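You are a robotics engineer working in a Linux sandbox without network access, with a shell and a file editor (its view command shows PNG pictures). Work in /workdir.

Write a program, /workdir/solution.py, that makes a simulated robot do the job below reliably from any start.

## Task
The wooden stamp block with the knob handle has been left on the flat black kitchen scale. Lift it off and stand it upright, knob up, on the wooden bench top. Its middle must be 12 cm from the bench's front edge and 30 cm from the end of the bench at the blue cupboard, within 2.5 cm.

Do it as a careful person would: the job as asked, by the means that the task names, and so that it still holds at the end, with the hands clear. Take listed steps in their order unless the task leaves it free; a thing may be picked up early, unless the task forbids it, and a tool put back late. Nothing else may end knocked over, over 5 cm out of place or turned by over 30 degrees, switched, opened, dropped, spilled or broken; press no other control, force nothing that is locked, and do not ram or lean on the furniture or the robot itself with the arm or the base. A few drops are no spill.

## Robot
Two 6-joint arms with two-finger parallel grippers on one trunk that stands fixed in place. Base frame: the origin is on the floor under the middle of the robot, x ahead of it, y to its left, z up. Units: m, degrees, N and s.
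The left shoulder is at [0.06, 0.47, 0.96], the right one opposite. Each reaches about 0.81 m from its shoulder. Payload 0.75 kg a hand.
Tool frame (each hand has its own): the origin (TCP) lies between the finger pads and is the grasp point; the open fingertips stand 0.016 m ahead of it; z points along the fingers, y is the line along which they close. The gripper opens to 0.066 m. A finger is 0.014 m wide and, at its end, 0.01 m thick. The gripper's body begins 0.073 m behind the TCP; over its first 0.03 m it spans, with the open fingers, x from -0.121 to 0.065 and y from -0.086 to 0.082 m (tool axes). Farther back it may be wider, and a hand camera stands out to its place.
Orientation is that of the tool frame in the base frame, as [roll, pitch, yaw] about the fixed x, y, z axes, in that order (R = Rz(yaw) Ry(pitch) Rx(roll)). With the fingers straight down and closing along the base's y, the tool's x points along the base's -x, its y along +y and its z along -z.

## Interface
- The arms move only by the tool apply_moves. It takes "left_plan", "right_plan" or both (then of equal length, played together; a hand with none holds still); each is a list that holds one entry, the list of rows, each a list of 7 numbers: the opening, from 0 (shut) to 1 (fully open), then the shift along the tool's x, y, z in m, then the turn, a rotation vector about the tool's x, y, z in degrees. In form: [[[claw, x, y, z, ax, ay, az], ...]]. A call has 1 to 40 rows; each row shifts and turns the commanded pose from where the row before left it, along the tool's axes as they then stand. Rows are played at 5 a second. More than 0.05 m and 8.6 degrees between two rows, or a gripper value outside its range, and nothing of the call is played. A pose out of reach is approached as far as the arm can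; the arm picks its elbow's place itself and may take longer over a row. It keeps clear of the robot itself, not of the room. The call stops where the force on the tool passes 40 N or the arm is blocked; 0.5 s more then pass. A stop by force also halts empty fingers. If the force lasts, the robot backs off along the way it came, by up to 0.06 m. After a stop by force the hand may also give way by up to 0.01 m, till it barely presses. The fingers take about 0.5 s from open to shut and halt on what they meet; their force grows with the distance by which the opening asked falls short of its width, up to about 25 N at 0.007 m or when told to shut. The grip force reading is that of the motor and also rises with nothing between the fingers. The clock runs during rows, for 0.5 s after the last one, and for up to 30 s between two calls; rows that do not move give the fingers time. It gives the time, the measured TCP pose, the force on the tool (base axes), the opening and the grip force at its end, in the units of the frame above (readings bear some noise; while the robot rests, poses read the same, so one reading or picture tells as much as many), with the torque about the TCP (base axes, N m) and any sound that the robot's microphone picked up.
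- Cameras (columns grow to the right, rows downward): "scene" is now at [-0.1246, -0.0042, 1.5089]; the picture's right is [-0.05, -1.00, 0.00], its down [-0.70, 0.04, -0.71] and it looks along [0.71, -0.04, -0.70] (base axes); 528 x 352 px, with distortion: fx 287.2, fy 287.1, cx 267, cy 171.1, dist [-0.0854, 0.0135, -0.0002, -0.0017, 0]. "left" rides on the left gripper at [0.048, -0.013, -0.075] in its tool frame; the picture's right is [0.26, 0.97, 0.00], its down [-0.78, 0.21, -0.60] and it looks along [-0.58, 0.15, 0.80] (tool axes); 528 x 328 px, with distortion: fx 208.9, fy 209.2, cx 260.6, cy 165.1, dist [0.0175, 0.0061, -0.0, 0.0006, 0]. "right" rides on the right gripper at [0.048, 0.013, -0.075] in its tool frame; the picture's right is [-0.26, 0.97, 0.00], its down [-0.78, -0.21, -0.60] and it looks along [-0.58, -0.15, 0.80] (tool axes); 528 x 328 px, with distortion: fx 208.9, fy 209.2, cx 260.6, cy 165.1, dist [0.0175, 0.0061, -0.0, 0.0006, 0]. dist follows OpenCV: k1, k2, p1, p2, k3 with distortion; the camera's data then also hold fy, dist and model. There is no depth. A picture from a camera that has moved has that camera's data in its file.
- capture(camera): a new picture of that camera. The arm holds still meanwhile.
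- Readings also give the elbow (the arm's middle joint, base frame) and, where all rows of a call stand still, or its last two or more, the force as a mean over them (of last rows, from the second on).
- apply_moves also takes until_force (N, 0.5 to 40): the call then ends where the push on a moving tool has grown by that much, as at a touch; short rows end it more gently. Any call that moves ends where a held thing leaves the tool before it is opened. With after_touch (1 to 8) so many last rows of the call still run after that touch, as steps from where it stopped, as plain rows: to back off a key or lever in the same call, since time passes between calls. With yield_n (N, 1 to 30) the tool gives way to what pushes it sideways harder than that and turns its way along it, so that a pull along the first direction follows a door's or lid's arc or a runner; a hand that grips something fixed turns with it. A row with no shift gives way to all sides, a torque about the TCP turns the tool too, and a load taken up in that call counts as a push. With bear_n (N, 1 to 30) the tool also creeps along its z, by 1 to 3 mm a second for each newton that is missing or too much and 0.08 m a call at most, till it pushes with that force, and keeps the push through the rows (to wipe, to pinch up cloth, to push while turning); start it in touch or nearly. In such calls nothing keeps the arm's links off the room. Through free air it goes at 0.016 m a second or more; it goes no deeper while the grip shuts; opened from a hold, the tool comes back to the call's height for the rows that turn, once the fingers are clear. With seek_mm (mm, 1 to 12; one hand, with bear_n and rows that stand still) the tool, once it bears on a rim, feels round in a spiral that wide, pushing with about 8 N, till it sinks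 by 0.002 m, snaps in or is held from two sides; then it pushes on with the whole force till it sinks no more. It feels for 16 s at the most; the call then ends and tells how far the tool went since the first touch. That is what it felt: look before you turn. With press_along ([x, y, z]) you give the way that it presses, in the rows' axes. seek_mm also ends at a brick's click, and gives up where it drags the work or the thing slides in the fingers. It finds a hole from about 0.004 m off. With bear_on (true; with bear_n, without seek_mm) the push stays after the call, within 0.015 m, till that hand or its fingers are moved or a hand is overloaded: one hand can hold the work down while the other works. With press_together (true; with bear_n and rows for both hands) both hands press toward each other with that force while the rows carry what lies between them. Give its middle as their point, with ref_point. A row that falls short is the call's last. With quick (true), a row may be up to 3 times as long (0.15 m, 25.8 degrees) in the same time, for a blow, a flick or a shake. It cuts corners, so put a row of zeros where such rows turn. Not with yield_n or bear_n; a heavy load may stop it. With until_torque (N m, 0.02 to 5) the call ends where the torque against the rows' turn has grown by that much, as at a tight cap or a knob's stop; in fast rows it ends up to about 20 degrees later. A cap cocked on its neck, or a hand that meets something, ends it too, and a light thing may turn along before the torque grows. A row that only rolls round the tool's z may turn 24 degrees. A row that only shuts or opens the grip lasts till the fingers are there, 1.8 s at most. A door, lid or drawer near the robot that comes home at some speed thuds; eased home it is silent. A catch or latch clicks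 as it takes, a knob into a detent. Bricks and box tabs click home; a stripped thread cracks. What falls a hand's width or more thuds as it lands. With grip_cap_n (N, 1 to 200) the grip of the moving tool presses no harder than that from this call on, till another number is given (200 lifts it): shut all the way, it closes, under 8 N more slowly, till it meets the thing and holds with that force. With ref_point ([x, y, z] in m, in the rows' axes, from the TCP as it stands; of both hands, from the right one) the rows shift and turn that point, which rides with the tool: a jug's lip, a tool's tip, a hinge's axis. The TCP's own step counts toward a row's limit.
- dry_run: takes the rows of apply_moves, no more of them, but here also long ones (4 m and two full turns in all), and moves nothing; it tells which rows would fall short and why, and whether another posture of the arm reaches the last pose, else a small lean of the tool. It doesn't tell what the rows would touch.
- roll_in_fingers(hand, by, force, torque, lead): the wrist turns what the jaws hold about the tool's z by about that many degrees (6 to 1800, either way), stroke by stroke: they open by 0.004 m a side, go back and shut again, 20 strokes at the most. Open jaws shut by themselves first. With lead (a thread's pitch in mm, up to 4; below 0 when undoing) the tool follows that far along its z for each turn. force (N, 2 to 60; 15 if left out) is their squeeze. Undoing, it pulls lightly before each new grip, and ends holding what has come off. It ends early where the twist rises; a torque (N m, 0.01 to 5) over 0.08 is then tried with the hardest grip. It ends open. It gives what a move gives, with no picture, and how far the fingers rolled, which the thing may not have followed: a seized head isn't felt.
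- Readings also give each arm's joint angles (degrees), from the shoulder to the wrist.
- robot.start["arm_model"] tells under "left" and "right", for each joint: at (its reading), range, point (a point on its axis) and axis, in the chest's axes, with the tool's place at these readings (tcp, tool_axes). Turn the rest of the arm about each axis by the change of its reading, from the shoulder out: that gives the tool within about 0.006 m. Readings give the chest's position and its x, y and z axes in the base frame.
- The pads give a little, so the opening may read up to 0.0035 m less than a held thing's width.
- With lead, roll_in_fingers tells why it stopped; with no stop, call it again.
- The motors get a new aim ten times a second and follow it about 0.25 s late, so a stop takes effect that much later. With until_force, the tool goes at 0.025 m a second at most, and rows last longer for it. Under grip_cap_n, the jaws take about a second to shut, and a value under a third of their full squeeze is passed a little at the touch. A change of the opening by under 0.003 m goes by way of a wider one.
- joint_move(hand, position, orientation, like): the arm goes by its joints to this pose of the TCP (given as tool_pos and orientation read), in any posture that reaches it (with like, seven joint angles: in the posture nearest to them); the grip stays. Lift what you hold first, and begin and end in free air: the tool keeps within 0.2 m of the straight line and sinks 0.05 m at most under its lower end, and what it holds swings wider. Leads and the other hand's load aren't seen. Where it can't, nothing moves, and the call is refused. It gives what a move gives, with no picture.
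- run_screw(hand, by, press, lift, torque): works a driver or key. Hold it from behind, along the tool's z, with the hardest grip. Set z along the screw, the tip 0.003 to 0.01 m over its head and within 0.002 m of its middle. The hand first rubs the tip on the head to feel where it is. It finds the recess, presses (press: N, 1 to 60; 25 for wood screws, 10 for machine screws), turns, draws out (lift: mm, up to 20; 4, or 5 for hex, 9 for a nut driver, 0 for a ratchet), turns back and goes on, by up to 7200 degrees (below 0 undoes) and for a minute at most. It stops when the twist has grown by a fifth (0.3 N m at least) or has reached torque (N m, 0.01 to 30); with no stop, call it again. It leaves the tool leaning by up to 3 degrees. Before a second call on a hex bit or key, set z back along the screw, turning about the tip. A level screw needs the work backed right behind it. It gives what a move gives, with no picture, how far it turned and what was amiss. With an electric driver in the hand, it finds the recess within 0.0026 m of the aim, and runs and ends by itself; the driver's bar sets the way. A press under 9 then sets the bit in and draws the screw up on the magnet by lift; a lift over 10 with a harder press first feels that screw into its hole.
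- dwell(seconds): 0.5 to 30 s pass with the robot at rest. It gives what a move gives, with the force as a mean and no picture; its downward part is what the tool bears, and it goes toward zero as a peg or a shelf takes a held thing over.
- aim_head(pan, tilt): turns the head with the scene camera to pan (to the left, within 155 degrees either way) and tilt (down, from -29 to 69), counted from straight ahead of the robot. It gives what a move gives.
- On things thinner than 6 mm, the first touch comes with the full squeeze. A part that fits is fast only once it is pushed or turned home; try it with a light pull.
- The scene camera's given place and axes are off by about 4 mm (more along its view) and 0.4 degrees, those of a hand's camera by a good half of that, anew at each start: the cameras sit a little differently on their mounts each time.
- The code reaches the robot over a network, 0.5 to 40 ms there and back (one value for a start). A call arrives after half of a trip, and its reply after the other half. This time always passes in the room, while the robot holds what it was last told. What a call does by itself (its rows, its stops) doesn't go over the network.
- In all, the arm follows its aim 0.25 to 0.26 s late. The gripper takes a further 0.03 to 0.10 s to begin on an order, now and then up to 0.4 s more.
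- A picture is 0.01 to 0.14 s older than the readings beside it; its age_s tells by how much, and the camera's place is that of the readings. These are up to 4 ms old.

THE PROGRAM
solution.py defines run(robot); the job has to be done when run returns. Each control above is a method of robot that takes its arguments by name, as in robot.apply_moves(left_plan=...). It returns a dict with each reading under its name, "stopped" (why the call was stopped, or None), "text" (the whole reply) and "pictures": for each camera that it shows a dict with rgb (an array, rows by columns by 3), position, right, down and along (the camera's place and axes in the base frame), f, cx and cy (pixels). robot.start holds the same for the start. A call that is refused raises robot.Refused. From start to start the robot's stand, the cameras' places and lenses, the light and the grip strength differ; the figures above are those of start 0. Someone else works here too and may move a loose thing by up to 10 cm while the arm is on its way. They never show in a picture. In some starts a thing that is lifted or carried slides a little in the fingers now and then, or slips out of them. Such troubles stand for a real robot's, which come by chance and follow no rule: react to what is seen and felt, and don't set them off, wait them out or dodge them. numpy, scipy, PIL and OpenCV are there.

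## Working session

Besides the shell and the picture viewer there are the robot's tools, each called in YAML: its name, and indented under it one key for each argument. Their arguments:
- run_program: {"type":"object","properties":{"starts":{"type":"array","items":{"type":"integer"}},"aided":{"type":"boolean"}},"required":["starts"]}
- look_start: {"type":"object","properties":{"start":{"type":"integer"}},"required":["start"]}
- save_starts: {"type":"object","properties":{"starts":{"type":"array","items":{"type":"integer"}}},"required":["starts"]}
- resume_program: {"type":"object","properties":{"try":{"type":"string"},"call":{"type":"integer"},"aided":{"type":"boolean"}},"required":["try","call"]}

Start 0 reads:
clock: 0.0
left_tool_pos: [0.3083, 0.176, 1.0776]
left_orientation: [179.4, -0.3, 179.9]
left_contact_force: [0.0, 0.7, -0.4]
left_ft_torque: [-0.06, -0.01, -0.02]
left_gripper_width: 0.0661
left_grasp_force: 0.0
left_joint angles: [49.9, 5.5, 0.0, 79.8, -0.1, 95.3, 49.8]
left_elbow: [0.1162, 0.4043, 1.2532]
right_tool_pos: [0.2652, -0.1167, 1.1247]
right_orientation: [-179.6, -0.3, -179.9]
right_contact_force: [-0.2, 0.0, 0.4]
right_ft_torque: [-0.04, 0.01, -0.02]
right_gripper_width: 0.066
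right_grasp_force: 0.2
right_joint angles: [59.8, 12.3, 0.0, 61.4, 0.1, 106.8, 59.7]
right_elbow: [0.1212, -0.363, 1.2372]
chest position: [-0.0002, -0.0002, 0.96]
chest axes: [[1.0, 0.0, 0.0], [0.0, 1.0, 0.0], [0.0, 0.0, 1.0]]
head pan, tilt: [-2.9, 44.5]
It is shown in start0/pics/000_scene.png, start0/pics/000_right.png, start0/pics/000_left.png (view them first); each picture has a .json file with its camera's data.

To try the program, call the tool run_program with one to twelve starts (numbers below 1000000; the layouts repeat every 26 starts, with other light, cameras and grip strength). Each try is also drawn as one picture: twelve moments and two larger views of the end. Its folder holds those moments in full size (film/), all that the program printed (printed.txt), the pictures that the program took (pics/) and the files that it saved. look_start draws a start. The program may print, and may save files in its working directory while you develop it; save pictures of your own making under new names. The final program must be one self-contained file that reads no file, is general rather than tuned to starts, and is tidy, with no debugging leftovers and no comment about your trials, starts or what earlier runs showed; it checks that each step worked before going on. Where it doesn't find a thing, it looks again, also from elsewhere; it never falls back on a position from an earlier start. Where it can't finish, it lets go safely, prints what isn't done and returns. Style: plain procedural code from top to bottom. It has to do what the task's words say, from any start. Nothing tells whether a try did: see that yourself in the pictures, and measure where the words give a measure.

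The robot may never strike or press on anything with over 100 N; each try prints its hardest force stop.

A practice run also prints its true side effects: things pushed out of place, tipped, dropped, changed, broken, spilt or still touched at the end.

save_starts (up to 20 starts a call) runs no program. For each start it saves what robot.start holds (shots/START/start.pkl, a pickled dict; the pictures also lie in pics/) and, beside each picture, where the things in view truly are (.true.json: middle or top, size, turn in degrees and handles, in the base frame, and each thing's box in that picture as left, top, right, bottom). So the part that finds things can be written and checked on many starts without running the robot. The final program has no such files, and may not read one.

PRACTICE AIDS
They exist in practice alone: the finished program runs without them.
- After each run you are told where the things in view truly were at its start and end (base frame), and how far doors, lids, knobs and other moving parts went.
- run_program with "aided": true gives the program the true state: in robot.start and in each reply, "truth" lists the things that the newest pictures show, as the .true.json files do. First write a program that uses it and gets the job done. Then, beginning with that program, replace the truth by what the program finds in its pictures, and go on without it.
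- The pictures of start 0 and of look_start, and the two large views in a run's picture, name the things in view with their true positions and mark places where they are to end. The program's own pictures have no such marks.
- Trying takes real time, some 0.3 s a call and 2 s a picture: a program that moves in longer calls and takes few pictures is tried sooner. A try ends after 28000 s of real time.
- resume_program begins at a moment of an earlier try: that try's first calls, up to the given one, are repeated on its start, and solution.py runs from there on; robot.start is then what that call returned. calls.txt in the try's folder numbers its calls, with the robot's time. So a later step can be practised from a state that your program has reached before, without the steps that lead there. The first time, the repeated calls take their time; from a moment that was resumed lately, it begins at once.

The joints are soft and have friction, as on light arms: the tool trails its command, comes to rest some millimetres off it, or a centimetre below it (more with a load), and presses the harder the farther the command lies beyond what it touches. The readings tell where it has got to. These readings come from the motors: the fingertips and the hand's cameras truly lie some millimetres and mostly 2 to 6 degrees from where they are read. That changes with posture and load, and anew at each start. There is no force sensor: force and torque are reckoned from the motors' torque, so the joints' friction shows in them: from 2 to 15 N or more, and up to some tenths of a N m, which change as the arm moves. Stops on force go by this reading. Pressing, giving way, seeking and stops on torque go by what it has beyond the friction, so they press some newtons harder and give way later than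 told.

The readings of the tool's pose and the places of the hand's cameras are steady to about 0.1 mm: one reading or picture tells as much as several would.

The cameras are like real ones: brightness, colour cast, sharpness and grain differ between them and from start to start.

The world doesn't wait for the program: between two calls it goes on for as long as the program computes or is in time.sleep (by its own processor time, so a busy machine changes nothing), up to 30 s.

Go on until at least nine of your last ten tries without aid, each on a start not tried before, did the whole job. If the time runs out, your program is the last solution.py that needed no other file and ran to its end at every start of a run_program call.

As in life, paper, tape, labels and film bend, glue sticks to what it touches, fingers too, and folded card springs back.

```bash
cd /workdir; ls -laR . | head -50; cat start0/pics/*.json; nproc; free -g; python3 -c "import cv2, scipy, numpy; print(cv2.__version__, scipy.__version__, numpy.__version__)"
```

```text
.:
total 16
drwxr-xr-x  4 agent agent 4096 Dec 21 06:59 .
drwxr-xr-x 22 root  root  4096 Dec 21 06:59 ..
drwxr-xr-x  2 agent agent 4096 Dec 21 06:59 pics
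drwxr-xr-x  3 agent agent 4096 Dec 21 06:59 start0

./pics:
total 8
drwxr-xr-x 2 agent agent 4096 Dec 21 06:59 .
drwxr-xr-x 4 agent agent 4096 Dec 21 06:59 ..

./start0:
total 12
drwxr-xr-x 3 agent agent 4096 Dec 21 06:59 .
drwxr-xr-x 4 agent agent 4096 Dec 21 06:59 ..
drwxr-xr-x 2 agent agent 4096 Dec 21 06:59 pics

./start0/pics:
total 728
drwxr-xr-x 2 agent agent   4096 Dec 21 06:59 .
drwxr-xr-x 3 agent agent   4096 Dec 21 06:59 ..
-rw-r--r-- 1 agent agent    270 Jan  1  1970 000_left.json
-rw-r--r-- 1 agent agent 239627 Jan  1  1970 000_left.png
-rw-r--r-- 1 agent agent    274 Jan  1  1970 000_right.json
-rw-r--r-- 1 agent agent 223076 Jan  1  1970 000_right.png
-rw-r--r-- 1 agent agent    279 Jan  1  1970 000_scene.json
-rw-r--r-- 1 agent agent 255260 Jan  1  1970 000_scene.png
{"position": [0.2611, 0.1624, 1.153], "right": [-0.2548, 0.9669, 0.011], "down": [0.7797, 0.1987, 0.5938], "along": [0.572, 0.1598, -0.8045], "f": 208.9, "cx": 260.6, "cy": 165.1, "fy": 209.2, "dist": [0.0175, 0.0061, -0.0, 0.0006, 0], "model": "radial", "age_s": 0.081}{"position": [0.2192, -0.1035, 1.199], "right": [0.2549, 0.9669, -0.0085], "down": [0.7791, -0.2003, 0.5941], "along": [0.5727, -0.158, -0.8043], "f": 208.9, "cx": 260.6, "cy": 165.1, "fy": 209.2, "dist": [0.0175, 0.0061, -0.0, 0.0006, 0], "model": "radial", "age_s": 0.081}{"position": [-0.1246, -0.0042, 1.5089], "right": [-0.0513, -0.9987, 0.0], "down": [-0.7003, 0.036, -0.7129], "along": [0.712, -0.0366, -0.7012], "f": 287.2, "cx": 267.0, "cy": 171.1, "fy": 287.1, "dist": [-0.0854, 0.0135, -0.0002, -0.0017, 0], "model": "radial", "age_s": 0.094}2
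               total        used        free      shared  buff/cache   available
Mem:               3           0           3           0           0           3
Swap:              0           0           0
4.12.0 1.16.1 2.3.5
```

View /workdir/start0/pics/000_scene.png

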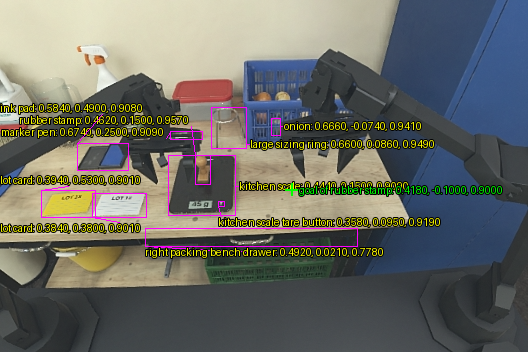

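View /workdir/start0/pics/000_right.png

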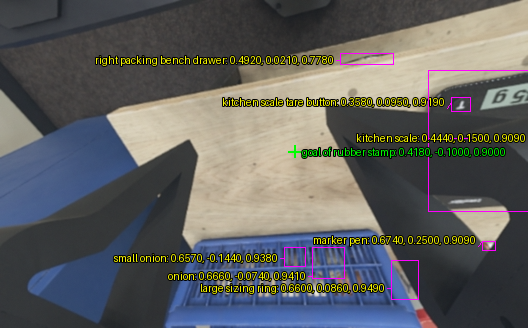

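View /workdir/start0/pics/000_left.png

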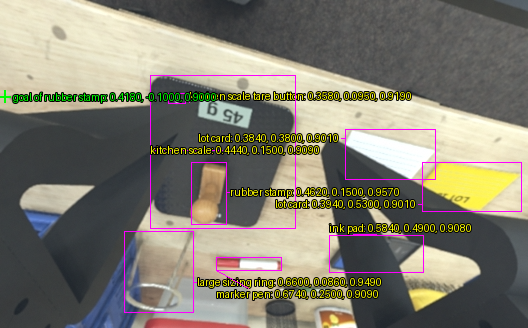

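save_starts:
  starts: [0,1,2,3,4,5,6,7,8,9,10,11,12]

```text
shots/0: start.pkl, pics/000_scene.true.json, pics/000_right.true.json, pics/000_left.true.json
shots/1: start.pkl, pics/000_scene.true.json, pics/000_right.true.json, pics/000_left.true.json
shots/2: start.pkl, pics/000_scene.true.json, pics/000_right.true.json, pics/000_left.true.json
shots/3: start.pkl, pics/000_scene.true.json, pics/000_right.true.json, pics/000_left.true.json
shots/4: start.pkl, pics/000_scene.true.json, pics/000_right.true.json, pics/000_left.true.json
shots/5: start.pkl, pics/000_scene.true.json, pics/000_right.true.json, pics/000_left.true.json
shots/6: start.pkl, pics/000_scene.true.json, pics/000_right.true.json, pics/000_left.true.json
shots/7: start.pkl, pics/000_scene.true.json, pics/000_right.true.json, pics/000_left.true.json
shots/8: start.pkl, pics/000_scene.true.json, pics/000_right.true.json, pics/000_left.true.json
shots/9: start.pkl, pics/000_scene.true.json, pics/000_right.true.json, pics/000_left.true.json
shots/10: start.pkl, pics/000_scene.true.json, pics/000_right.true.json, pics/000_left.true.json
shots/11: start.pkl, pics/000_scene.true.json, pics/000_right.true.json, pics/000_left.true.json
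shots/12: start.pkl, pics/000_scene.true.json, pics/000_right.true.json, pics/000_left.true.json
```

look_start:
  start: 1

```text
clock: 0.0
left_tool_pos: [0.3331, 0.2535, 1.0776]
left_orientation: [179.6, -0.5, 179.9]
left_contact_force: [0.6, 0.4, -0.1]
left_ft_torque: [0.02, 0.03, 0.01]
left_gripper_width: 0.066
left_grasp_force: 0.1
left_joint angles: [38.4, -1.6, 0.0, 88.6, 0.0, 93.7, 38.3]
left_elbow: [0.1005, 0.436, 1.2614]
right_tool_pos: [0.278, -0.0819, 1.0761]
right_orientation: [-179.3, -0.4, -180.0]
right_contact_force: [-0.5, 0.8, -0.6]
right_ft_torque: [0.04, -0.01, 0.02]
right_gripper_width: 0.066
right_grasp_force: 0.1
right_joint angles: [60.7, 18.7, 0.0, 61.6, 0.0, 100.5, 60.6]
right_elbow: [0.1366, -0.3365, 1.2249]
chest position: [-0.0, 0.0001, 0.96]
chest axes: [[1.0, 0.0, 0.0], [0.0, 1.0, 0.0], [0.0, 0.0, 1.0]]
head pan, tilt: [-8.9, 54.0]
pictures: runs/002_start1/pics/000_scene.png, runs/002_start1/pics/000_right.png, runs/002_start1/pics/000_left.png
```

```bash
cd /workdir; ls shots/0 shots/0/pics; cat shots/0/pics/000_scene.true.json; python3 -c "
import pickle
d=pickle.load(open('shots/0/start.pkl','rb'))
for k,v in d.items():
    if k=='pictures':
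        for c,p in v.items(): print(c,{a:(b if a!='rgb' else b.shape) for a,b in p.items()})
    else: print(k,repr(v))
"
```

```text
shots/0:
pics
start.pkl

shots/0/pics:
000_left.json
000_left.png
000_left.true.json
000_right.json
000_right.png
000_right.true.json
000_scene.json
000_scene.png
000_scene.true.json
{"time_s": 0.0, "things": [{"name": "rubber stamp", "centre": [0.462, 0.15, 0.957], "size": [0.062, 0.032, 0.078], "yaw": 0.0, "tilt": 0, "foot_top_z": [0.918, 0.996], "handles": [[0.462, 0.15, 0.979]], "box": [195, 155, 210, 184]}, {"name": "packing bench top", "top": [0.619, 0.35, 0.9], "size": [1.488, 0.638], "yaw": -90.0}, {"name": "kitchen scale tare button", "centre": [0.358, 0.095, 0.919], "handles": [[0.358, 0.095, 0.921]], "moves": "slides", "axis": [0.0, 0.0, -1.0], "now": -0.0, "shut_open": [0.0, 0.002], "box": [218, 201, 224, 206]}, {"name": "kitchen scale", "centre": [0.444, 0.15, 0.909], "size": [0.17, 0.22, 0.018], "yaw": -90.0, "tilt": 0, "foot_top_z": [0.9, 0.918], "box": [168, 155, 235, 215]}, {"name": "lot card", "centre": [0.384, 0.38, 0.901], "size": [0.127, 0.076, 0.002], "yaw": -90.0, "tilt": 0, "foot_top_z": [0.9, 0.902], "box": [92, 193, 146, 217]}, {"name": "large sizing ring", "centre": [0.66, 0.086, 0.949], "size": [0.113, 0.109, 0.1], "yaw": 0.0, "tilt": 0, "foot_top_z": [0.899, 0.999], "box": [211, 107, 246, 148]}, {"name": "right packing bench drawer", "centre": [0.492, 0.021, 0.778], "handles": [[0.31, 0.021, 0.798]], "moves": "slides", "axis": [-1.0, 0.0, 0.0], "now": 0.0, "shut_open": [0.0, 0.415], "box": [145, 228, 357, 246]}, {"name": "lot card", "centre": [0.394, 0.53, 0.901], "size": [0.127, 0.076, 0.002], "yaw": -86.0, "tilt": 0, "foot_top_z": [0.9, 0.902], "box": [41, 190, 95, 217]}, {"name": "marker pen", "centre": [0.674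, 0.25, 0.909], "size": [0.135, 0.02, 0.018], "yaw": -82.0, "tilt": 0, "foot_top_z": [0.9, 0.918], "box": [170, 131, 202, 139]}, {"name": "small onion", "centre": [0.657, -0.144, 0.938], "size": [0.046, 0.046, 0.053], "yaw": 0.0, "tilt": 0, "foot_top_z": [0.912, 0.965]}, {"name": "ink pad", "centre": [0.584, 0.49, 0.908], "size": [0.11, 0.144, 0.016], "yaw": 0.0, "tilt": 0, "foot_top_z": [0.9, 0.916], "box": [77, 143, 128, 170]}, {"name": "onion", "centre": [0.666, -0.074, 0.941], "size": [0.066, 0.064, 0.059], "yaw": 0.0, "tilt": 0, "foot_top_z": [0.912, 0.971], "box": [271, 118, 280, 135]}]}stopped None
text 'clock: 0.0\nleft_tool_pos: [0.3083, 0.176, 1.0776]\nleft_orientation: [179.4, -0.3, 179.9]\nleft_contact_force: [0.0, 0.7, -0.4]\nleft_ft_torque: [-0.06, -0.01, -0.02]\nleft_gripper_width: 0.0661\nleft_grasp_force: 0.0\nleft_joint angles: [49.9, 5.5, 0.0, 79.8, -0.1, 95.3, 49.8]\nleft_elbow: [0.1162, 0.4043, 1.2532]\nright_tool_pos: [0.2652, -0.1167, 1.1247]\nright_orientation: [-179.6, -0.3, -179.9]\nright_contact_force: [-0.2, 0.0, 0.4]\nright_ft_torque: [-0.04, 0.01, -0.02]\nright_gripper_width: 0.066\nright_grasp_force: 0.2\nright_joint angles: [59.8, 12.3, 0.0, 61.4, 0.1, 106.8, 59.7]\nright_elbow: [0.1212, -0.363, 1.2372]\nchest position: [-0.0002, -0.0002, 0.96]\nchest axes: [[1.0, 0.0, 0.0], [0.0, 1.0, 0.0], [0.0, 0.0, 1.0]]\nhead pan, tilt: [-2.9, 44.5]'
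clock 0.0
left_tool_pos [0.3083, 0.176, 1.0776]
left_orientation [179.4, -0.3, 179.9]
left_contact_force [0.0, 0.7, -0.4]
left_ft_torque [-0.06, -0.01, -0.02]
left_gripper_width 0.0661
left_grasp_force 0.0
left_joint angles [49.9, 5.5, 0.0, 79.8, -0.1, 95.3, 49.8]
left_elbow [0.1162, 0.4043, 1.2532]
right_tool_pos [0.2652, -0.1167, 1.1247]
right_orientation [-179.6, -0.3, -179.9]
right_contact_force [-0.2, 0.0, 0.4]
right_ft_torque [-0.04, 0.01, -0.02]
right_gripper_width 0.066
right_grasp_force 0.2
right_joint angles [59.8, 12.3, 0.0, 61.4, 0.1, 106.8, 59.7]
right_elbow [0.1212, -0.363, 1.2372]
chest position [-0.0002, -0.0002, 0.96]
chest axes [[1.0, 0.0, 0.0], [0.0, 1.0, 0.0], [0.0, 0.0, 1.0]]
head pan, tilt [-2.9, 44.5]
scene {'position': array([-0.1246, -0.0042,  1.5089]), 'right': array([-0.0513, -0.9987,  0.    ]), 'down': array([-0.7003,  0.036 , -0.7129]), 'along': array([ 0.712 , -0.0366, -0.7012]), 'f': 287.2, 'cx': 267.0, 'cy': 171.1, 'fy': 287.1, 'dist': array([-0.0854,  0.0135, -0.0002, -0.0017,  0.    ]), 'model': 'radial', 'age_s': 0.094, 'rgb': (352, 528, 3)}
right {'position': array([ 0.2192, -0.1035,  1.199 ]), 'right': array([ 0.2549,  0.9669, -0.0085]), 'down': array([ 0.7791, -0.2003,  0.5941]), 'along': array([ 0.5727, -0.158 , -0.8043]), 'f': 208.9, 'cx': 260.6, 'cy': 165.1, 'fy': 209.2, 'dist': array([ 0.0175,  0.0061, -0.    ,  0.0006,  0.    ]), 'model': 'radial', 'age_s': 0.081, 'rgb': (328, 528, 3)}
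left {'position': array([0.2611, 0.1624, 1.153 ]), 'right': array([-0.2548,  0.9669,  0.011 ]), 'down': array([0.7797, 0.1987, 0.5938]), 'along': array([ 0.572 ,  0.1598, -0.8045]), 'f': 208.9, 'cx': 260.6, 'cy': 165.1, 'fy': 209.2, 'dist': array([ 0.0175,  0.0061, -0.    ,  0.0006,  0.    ]), 'model': 'radial', 'age_s': 0.081, 'rgb': (328, 528, 3)}
arm_model {'left': {'at': [49.9, 5.52, 0.0, 79.8, -0.07, 95.34, 49.77], 'range': [[-175.0, 175.0], [-104.0, 70.0], [0.0, 0.0], [2.0, 178.0], [-175.0, 175.0], [-105.0, 126.0], [-175.0, 175.0]], 'point': [[0.06, 0.47, -0.048], [0.06, 0.47, 0.0], [0.06, 0.47, 0.0], [0.1168, 0.4026, 0.2929], [0.2452, 0.2501, 0.3092], [0.3094, 0.1738, 0.3173], [0.3087, 0.1749, 0.2126]], 'axis': [[0.0, 0.0, -1.0], [0.765, 0.6441, 0.0], [0.0, 0.0, 0.0], [0.765, 0.6441, 0.0], [-0.6419, 0.7624, -0.0816], [0.7649, 0.6441, 0.0012], [0.0066, -0.0096, 0.9999]], 'slides': [False, False, False, False, False, False, False], 'tcp': [0.3081, 0.1758, 0.1176], 'tool_axes': [[-1.0, 0.0015, 0.0058], [0.0015, 1.0, 0.0096], [-0.0058, 0.0096, -0.9999]]}, 'right': {'at': [59.82, 12.34, 0.0, 61.4, 0.07, 106.79, 59.72], 'range': [[-175.0, 175.0], [-104.0, 70.0], [0.0, 0.0], [2.0, 178.0], [-175.0, 175.0], [-105.0, 126.0], [-175.0, 175.0]], 'point': [[0.06, -0.47, -0.0481], [0.06, -0.47, 0.0], [0.06, -0.47, 0.0], [0.1215, -0.3643, 0.2803], [0.218, -0.1983, 0.3363], [0.2662, -0.1153, 0.3643], [0.2657, -0.1161, 0.2596]], 'axis': [[0.0, 0.0, 1.0], [-0.8645, 0.5027, 0.0], [0.0, 0.0, 0.0], [-0.8645, 0.5027, 0.0], [0.4826, 0.8299, 0.28], [-0.8646, 0.5024, 0.0012], [-0.0057, -0.0073, -1.0]], 'slides': [False, False, False, False, False, False, False], 'tcp': [0.2652, -0.1168, 0.1646], 'tool_axes': [[-1.0, -0.0013, 0.0049], [-0.0013, 1.0, -0.0073], [-0.0049, -0.0073, -1.0]]}}
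```

save_starts:
  starts: [13,14,15,16,17,18,19,20,21,22,23,24,25]

```text
shots/13: start.pkl, pics/000_scene.true.json, pics/000_right.true.json, pics/000_left.true.json
shots/14: start.pkl, pics/000_scene.true.json, pics/000_right.true.json, pics/000_left.true.json
shots/15: start.pkl, pics/000_scene.true.json, pics/000_right.true.json, pics/000_left.true.json
shots/16: start.pkl, pics/000_scene.true.json, pics/000_right.true.json, pics/000_left.true.json
shots/17: start.pkl, pics/000_scene.true.json, pics/000_right.true.json, pics/000_left.true.json
shots/18: start.pkl, pics/000_scene.true.json, pics/000_right.true.json, pics/000_left.true.json
shots/19: start.pkl, pics/000_scene.true.json, pics/000_right.true.json, pics/000_left.true.json
shots/20: start.pkl, pics/000_scene.true.json, pics/000_right.true.json, pics/000_left.true.json
shots/21: start.pkl, pics/000_scene.true.json, pics/000_right.true.json, pics/000_left.true.json
shots/22: start.pkl, pics/000_scene.true.json, pics/000_right.true.json, pics/000_left.true.json
shots/23: start.pkl, pics/000_scene.true.json, pics/000_right.true.json, pics/000_left.true.json
shots/24: start.pkl, pics/000_scene.true.json, pics/000_right.true.json, pics/000_left.true.json
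shots/25: start.pkl, pics/000_scene.true.json, pics/000_right.true.json, pics/000_left.true.json
```

```bash
cd /workdir; mkdir -p dev; cat > dev/mont.py <<'E'
import pickle, json, numpy as np, cv2, sys
def load(s): return pickle.load(open(f'/workdir/shots/{s}/start.pkl','rb'))
for k,rng in enumerate([range(0,9),range(9,18),range(18,26)]):
    ims=[]
    for s in rng:
        im=load(s)['pictures']['scene']['rgb'][:,:,::-1].copy()
        cv2.putText(im,str(s),(5,345),0,0.8,(0,255,255),2); ims.append(im)
    while len(ims)<9: ims.append(ims[0]*0)
    cv2.imwrite(f'/workdir/dev/m{k}.png',np.vstack([np.hstack(ims[i:i+3]) for i in (0,3,6)]))
for s in range(26):
    T={}
    for c in ('scene','left','right'):
        for t in json.load(open(f'/workdir/shots/{s}/pics/000_{c}.true.json'))['things']: T[t['name']]=t
    d=load(s)
    st=T.get('rubber stamp',{});b=T['packing bench top'];sc=T['kitchen scale']
    print(s,'stamp',st.get('centre'),st.get('size'),st.get('yaw'),'bench',b['top'],b['size'],b['yaw'],'scale',sc['centre'],sc['size'],sc['yaw'],d['head pan, tilt'], d['pictures']['scene']['position'])
E
python3 dev/mont.py
```

```text
0 stamp [0.462, 0.15, 0.957] [0.062, 0.032, 0.078] 0.0 bench [0.619, 0.35, 0.9] [1.488, 0.638] -90.0 scale [0.444, 0.15, 0.909] [0.17, 0.22, 0.018] -90.0 [-2.9, 44.5] [-0.1246 -0.0042  1.5089]
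1 stamp [0.512, 0.2, 0.957] [0.062, 0.032, 0.078] 0.0 bench [0.669, 0.4, 0.9] [1.488, 0.638] -90.0 scale [0.494, 0.2, 0.909] [0.17, 0.22, 0.018] -90.0 [-8.9, 54.0] [-0.134  -0.0114  1.4959]
2 stamp [0.462, 0.2, 0.957] [0.062, 0.032, 0.078] 0.0 bench [0.619, 0.4, 0.9] [1.488, 0.638] -90.0 scale [0.444, 0.2, 0.909] [0.17, 0.22, 0.018] -90.0 [-14.9, 38.1] [-0.1228 -0.0225  1.5183]
3 stamp [0.462, 0.15, 0.957] [0.062, 0.032, 0.078] 0.0 bench [0.619, 0.35, 0.9] [1.488, 0.638] -90.0 scale [0.444, 0.15, 0.909] [0.17, 0.22, 0.018] -90.0 [-23.7, 41.6] [-0.1294 -0.034   1.513 ]
4 stamp [0.512, 0.2, 0.957] [0.062, 0.032, 0.078] 0.0 bench [0.669, 0.4, 0.9] [1.488, 0.638] -90.0 scale [0.494, 0.2, 0.909] [0.17, 0.22, 0.018] -90.0 [-2.6, 51.0] [-0.1303 -0.0034  1.4998]
5 stamp [0.462, 0.2, 0.957] [0.062, 0.032, 0.078] 0.0 bench [0.619, 0.4, 0.9] [1.488, 0.638] -90.0 scale [0.444, 0.2, 0.909] [0.17, 0.22, 0.018] -90.0 [-13.3, 48.5] [-0.1299 -0.0182  1.5032]
6 stamp [0.462, 0.15, 0.957] [0.062, 0.032, 0.078] 0.0 bench [0.619, 0.35, 0.9] [1.488, 0.638] -90.0 scale [0.444, 0.15, 0.909] [0.17, 0.22, 0.018] -90.0 [-10.5, 49.9] [-0.1305 -0.0142  1.5013]
7 stamp [0.512, 0.2, 0.957] [0.062, 0.032, 0.078] 0.0 bench [0.669, 0.4, 0.9] [1.488, 0.638] -90.0 scale [0.494, 0.2, 0.909] [0.17, 0.22, 0.018] -90.0 [-1.2, 47.2] [-0.1267 -0.0016  1.505 ]
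8 stamp [0.462, 0.2, 0.957] [0.062, 0.032, 0.078] 0.0 bench [0.619, 0.4, 0.9] [1.488, 0.638] -90.0 scale [0.444, 0.2, 0.909] [0.17, 0.22, 0.018] -90.0 [1.1, 40.0] [-0.1211  0.0017  1.5156]
9 stamp [0.512, 0.2, 0.957] [0.062, 0.032, 0.078] 0.0 bench [0.669, 0.4, 0.9] [1.488, 0.638] -90.0 scale [0.494, 0.2, 0.909] [0.17, 0.22, 0.018] -90.0 [-3.7, 45.4] [-0.1253 -0.0053  1.5075]
10 stamp [0.462, 0.2, 0.957] [0.062, 0.032, 0.078] 0.0 bench [0.619, 0.4, 0.9] [1.488, 0.638] -90.0 scale [0.444, 0.2, 0.909] [0.17, 0.22, 0.018] -90.0 [-0.3, 57.8] [-1.373e-01 -4.000e-04  1.491e+00]
11 stamp [0.462, 0.2, 0.957] [0.062, 0.032, 0.078] 0.0 bench [0.619, 0.4, 0.9] [1.488, 0.638] -90.0 scale [0.444, 0.2, 0.909] [0.17, 0.22, 0.018] -90.0 [5.6, 45.4] [-0.1255  0.008   1.5076]
12 stamp [0.462, 0.2, 0.957] [0.062, 0.032, 0.078] 0.0 bench [0.619, 0.4, 0.9] [1.488, 0.638] -90.0 scale [0.444, 0.2, 0.909] [0.17, 0.22, 0.018] -90.0 [-7.8, 42.3] [-0.1235 -0.0114  1.5121]
13 stamp [0.462, 0.2, 0.957] [0.062, 0.032, 0.078] 0.0 bench [0.619, 0.4, 0.9] [1.488, 0.638] -90.0 scale [0.444, 0.2, 0.909] [0.17, 0.22, 0.018] -90.0 [6.9, 53.7] [-0.1334  0.009   1.4964]
14 stamp [0.462, 0.2, 0.957] [0.062, 0.032, 0.078] 0.0 bench [0.619, 0.4, 0.9] [1.488, 0.638] -90.0 scale [0.444, 0.2, 0.909] [0.17, 0.22, 0.018] -90.0 [4.7, 58.3] [-0.138   0.0057  1.4906]
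15 stamp [0.462, 0.2, 0.957] [0.062, 0.032, 0.078] 0.0 bench [0.619, 0.4, 0.9] [1.488, 0.638] -90.0 scale [0.444, 0.2, 0.909] [0.17, 0.22, 0.018] -90.0 [-1.5, 40.0] [-0.121  -0.0023  1.5155]
16 stamp [0.462, 0.2, 0.957] [0.062, 0.032, 0.078] 0.0 bench [0.619, 0.4, 0.9] [1.488, 0.638] -90.0 scale [0.444, 0.2, 0.909] [0.17, 0.22, 0.018] -90.0 [3.7, 56.8] [-0.1363  0.0046  1.4923]
17 stamp [0.462, 0.2, 0.957] [0.062, 0.032, 0.078] 0.0 bench [0.619, 0.4, 0.9] [1.488, 0.638] -90.0 scale [0.444, 0.2, 0.909] [0.17, 0.22, 0.018] -90.0 [-3.7, 57.5] [-0.137  -0.0046  1.4915]
18 stamp [0.462, 0.2, 0.957] [0.062, 0.032, 0.078] 0.0 bench [0.619, 0.4, 0.9] [1.488, 0.638] -90.0 scale [0.444, 0.2, 0.909] [0.17, 0.22, 0.018] -90.0 [-8.8, 35.7] [-0.1193 -0.0136  1.5221]
19 stamp [0.462, 0.2, 0.957] [0.062, 0.032, 0.078] 0.0 bench [0.619, 0.4, 0.9] [1.488, 0.638] -90.0 scale [0.444, 0.2, 0.909] [0.17, 0.22, 0.018] -90.0 [-15.7, 44.5] [-0.1275 -0.0223  1.5088]
20 stamp [0.462, 0.2, 0.957] [0.062, 0.032, 0.078] 0.0 bench [0.619, 0.4, 0.9] [1.488, 0.638] -90.0 scale [0.444, 0.2, 0.909] [0.17, 0.22, 0.018] -90.0 [-4.0, 37.2] [-0.1194 -0.0062  1.5198]
21 stamp [0.462, 0.2, 0.957] [0.062, 0.032, 0.078] 0.0 bench [0.619, 0.4, 0.9] [1.488, 0.638] -90.0 scale [0.444, 0.2, 0.909] [0.17, 0.22, 0.018] -90.0 [1.1, 44.0] [-0.124   0.0016  1.5095]
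22 stamp [0.462, 0.2, 0.957] [0.062, 0.032, 0.078] 0.0 bench [0.619, 0.4, 0.9] [1.488, 0.638] -90.0 scale [0.444, 0.2, 0.909] [0.17, 0.22, 0.018] -90.0 [-1.8, 52.9] [-0.132  -0.0023  1.4973]
23 stamp [0.462, 0.2, 0.957] [0.062, 0.032, 0.078] 0.0 bench [0.619, 0.4, 0.9] [1.488, 0.638] -90.0 scale [0.444, 0.2, 0.909] [0.17, 0.22, 0.018] -90.0 [0.0, 58.9] [-1.3840e-01 -1.0000e-04  1.4898e+00]
24 stamp [0.462, 0.2, 0.957] [0.062, 0.032, 0.078] 0.0 bench [0.619, 0.4, 0.9] [1.488, 0.638] -90.0 scale [0.444, 0.2, 0.909] [0.17, 0.22, 0.018] -90.0 [-2.9, 41.7] [-0.1224 -0.0043  1.5129]
25 stamp [0.462, 0.2, 0.957] [0.062, 0.032, 0.078] 0.0 bench [0.619, 0.4, 0.9] [1.488, 0.638] -90.0 scale [0.444, 0.2, 0.909] [0.17, 0.22, 0.018] -90.0 [-9.8, 58.6] [-0.1391 -0.0117  1.4902]
```

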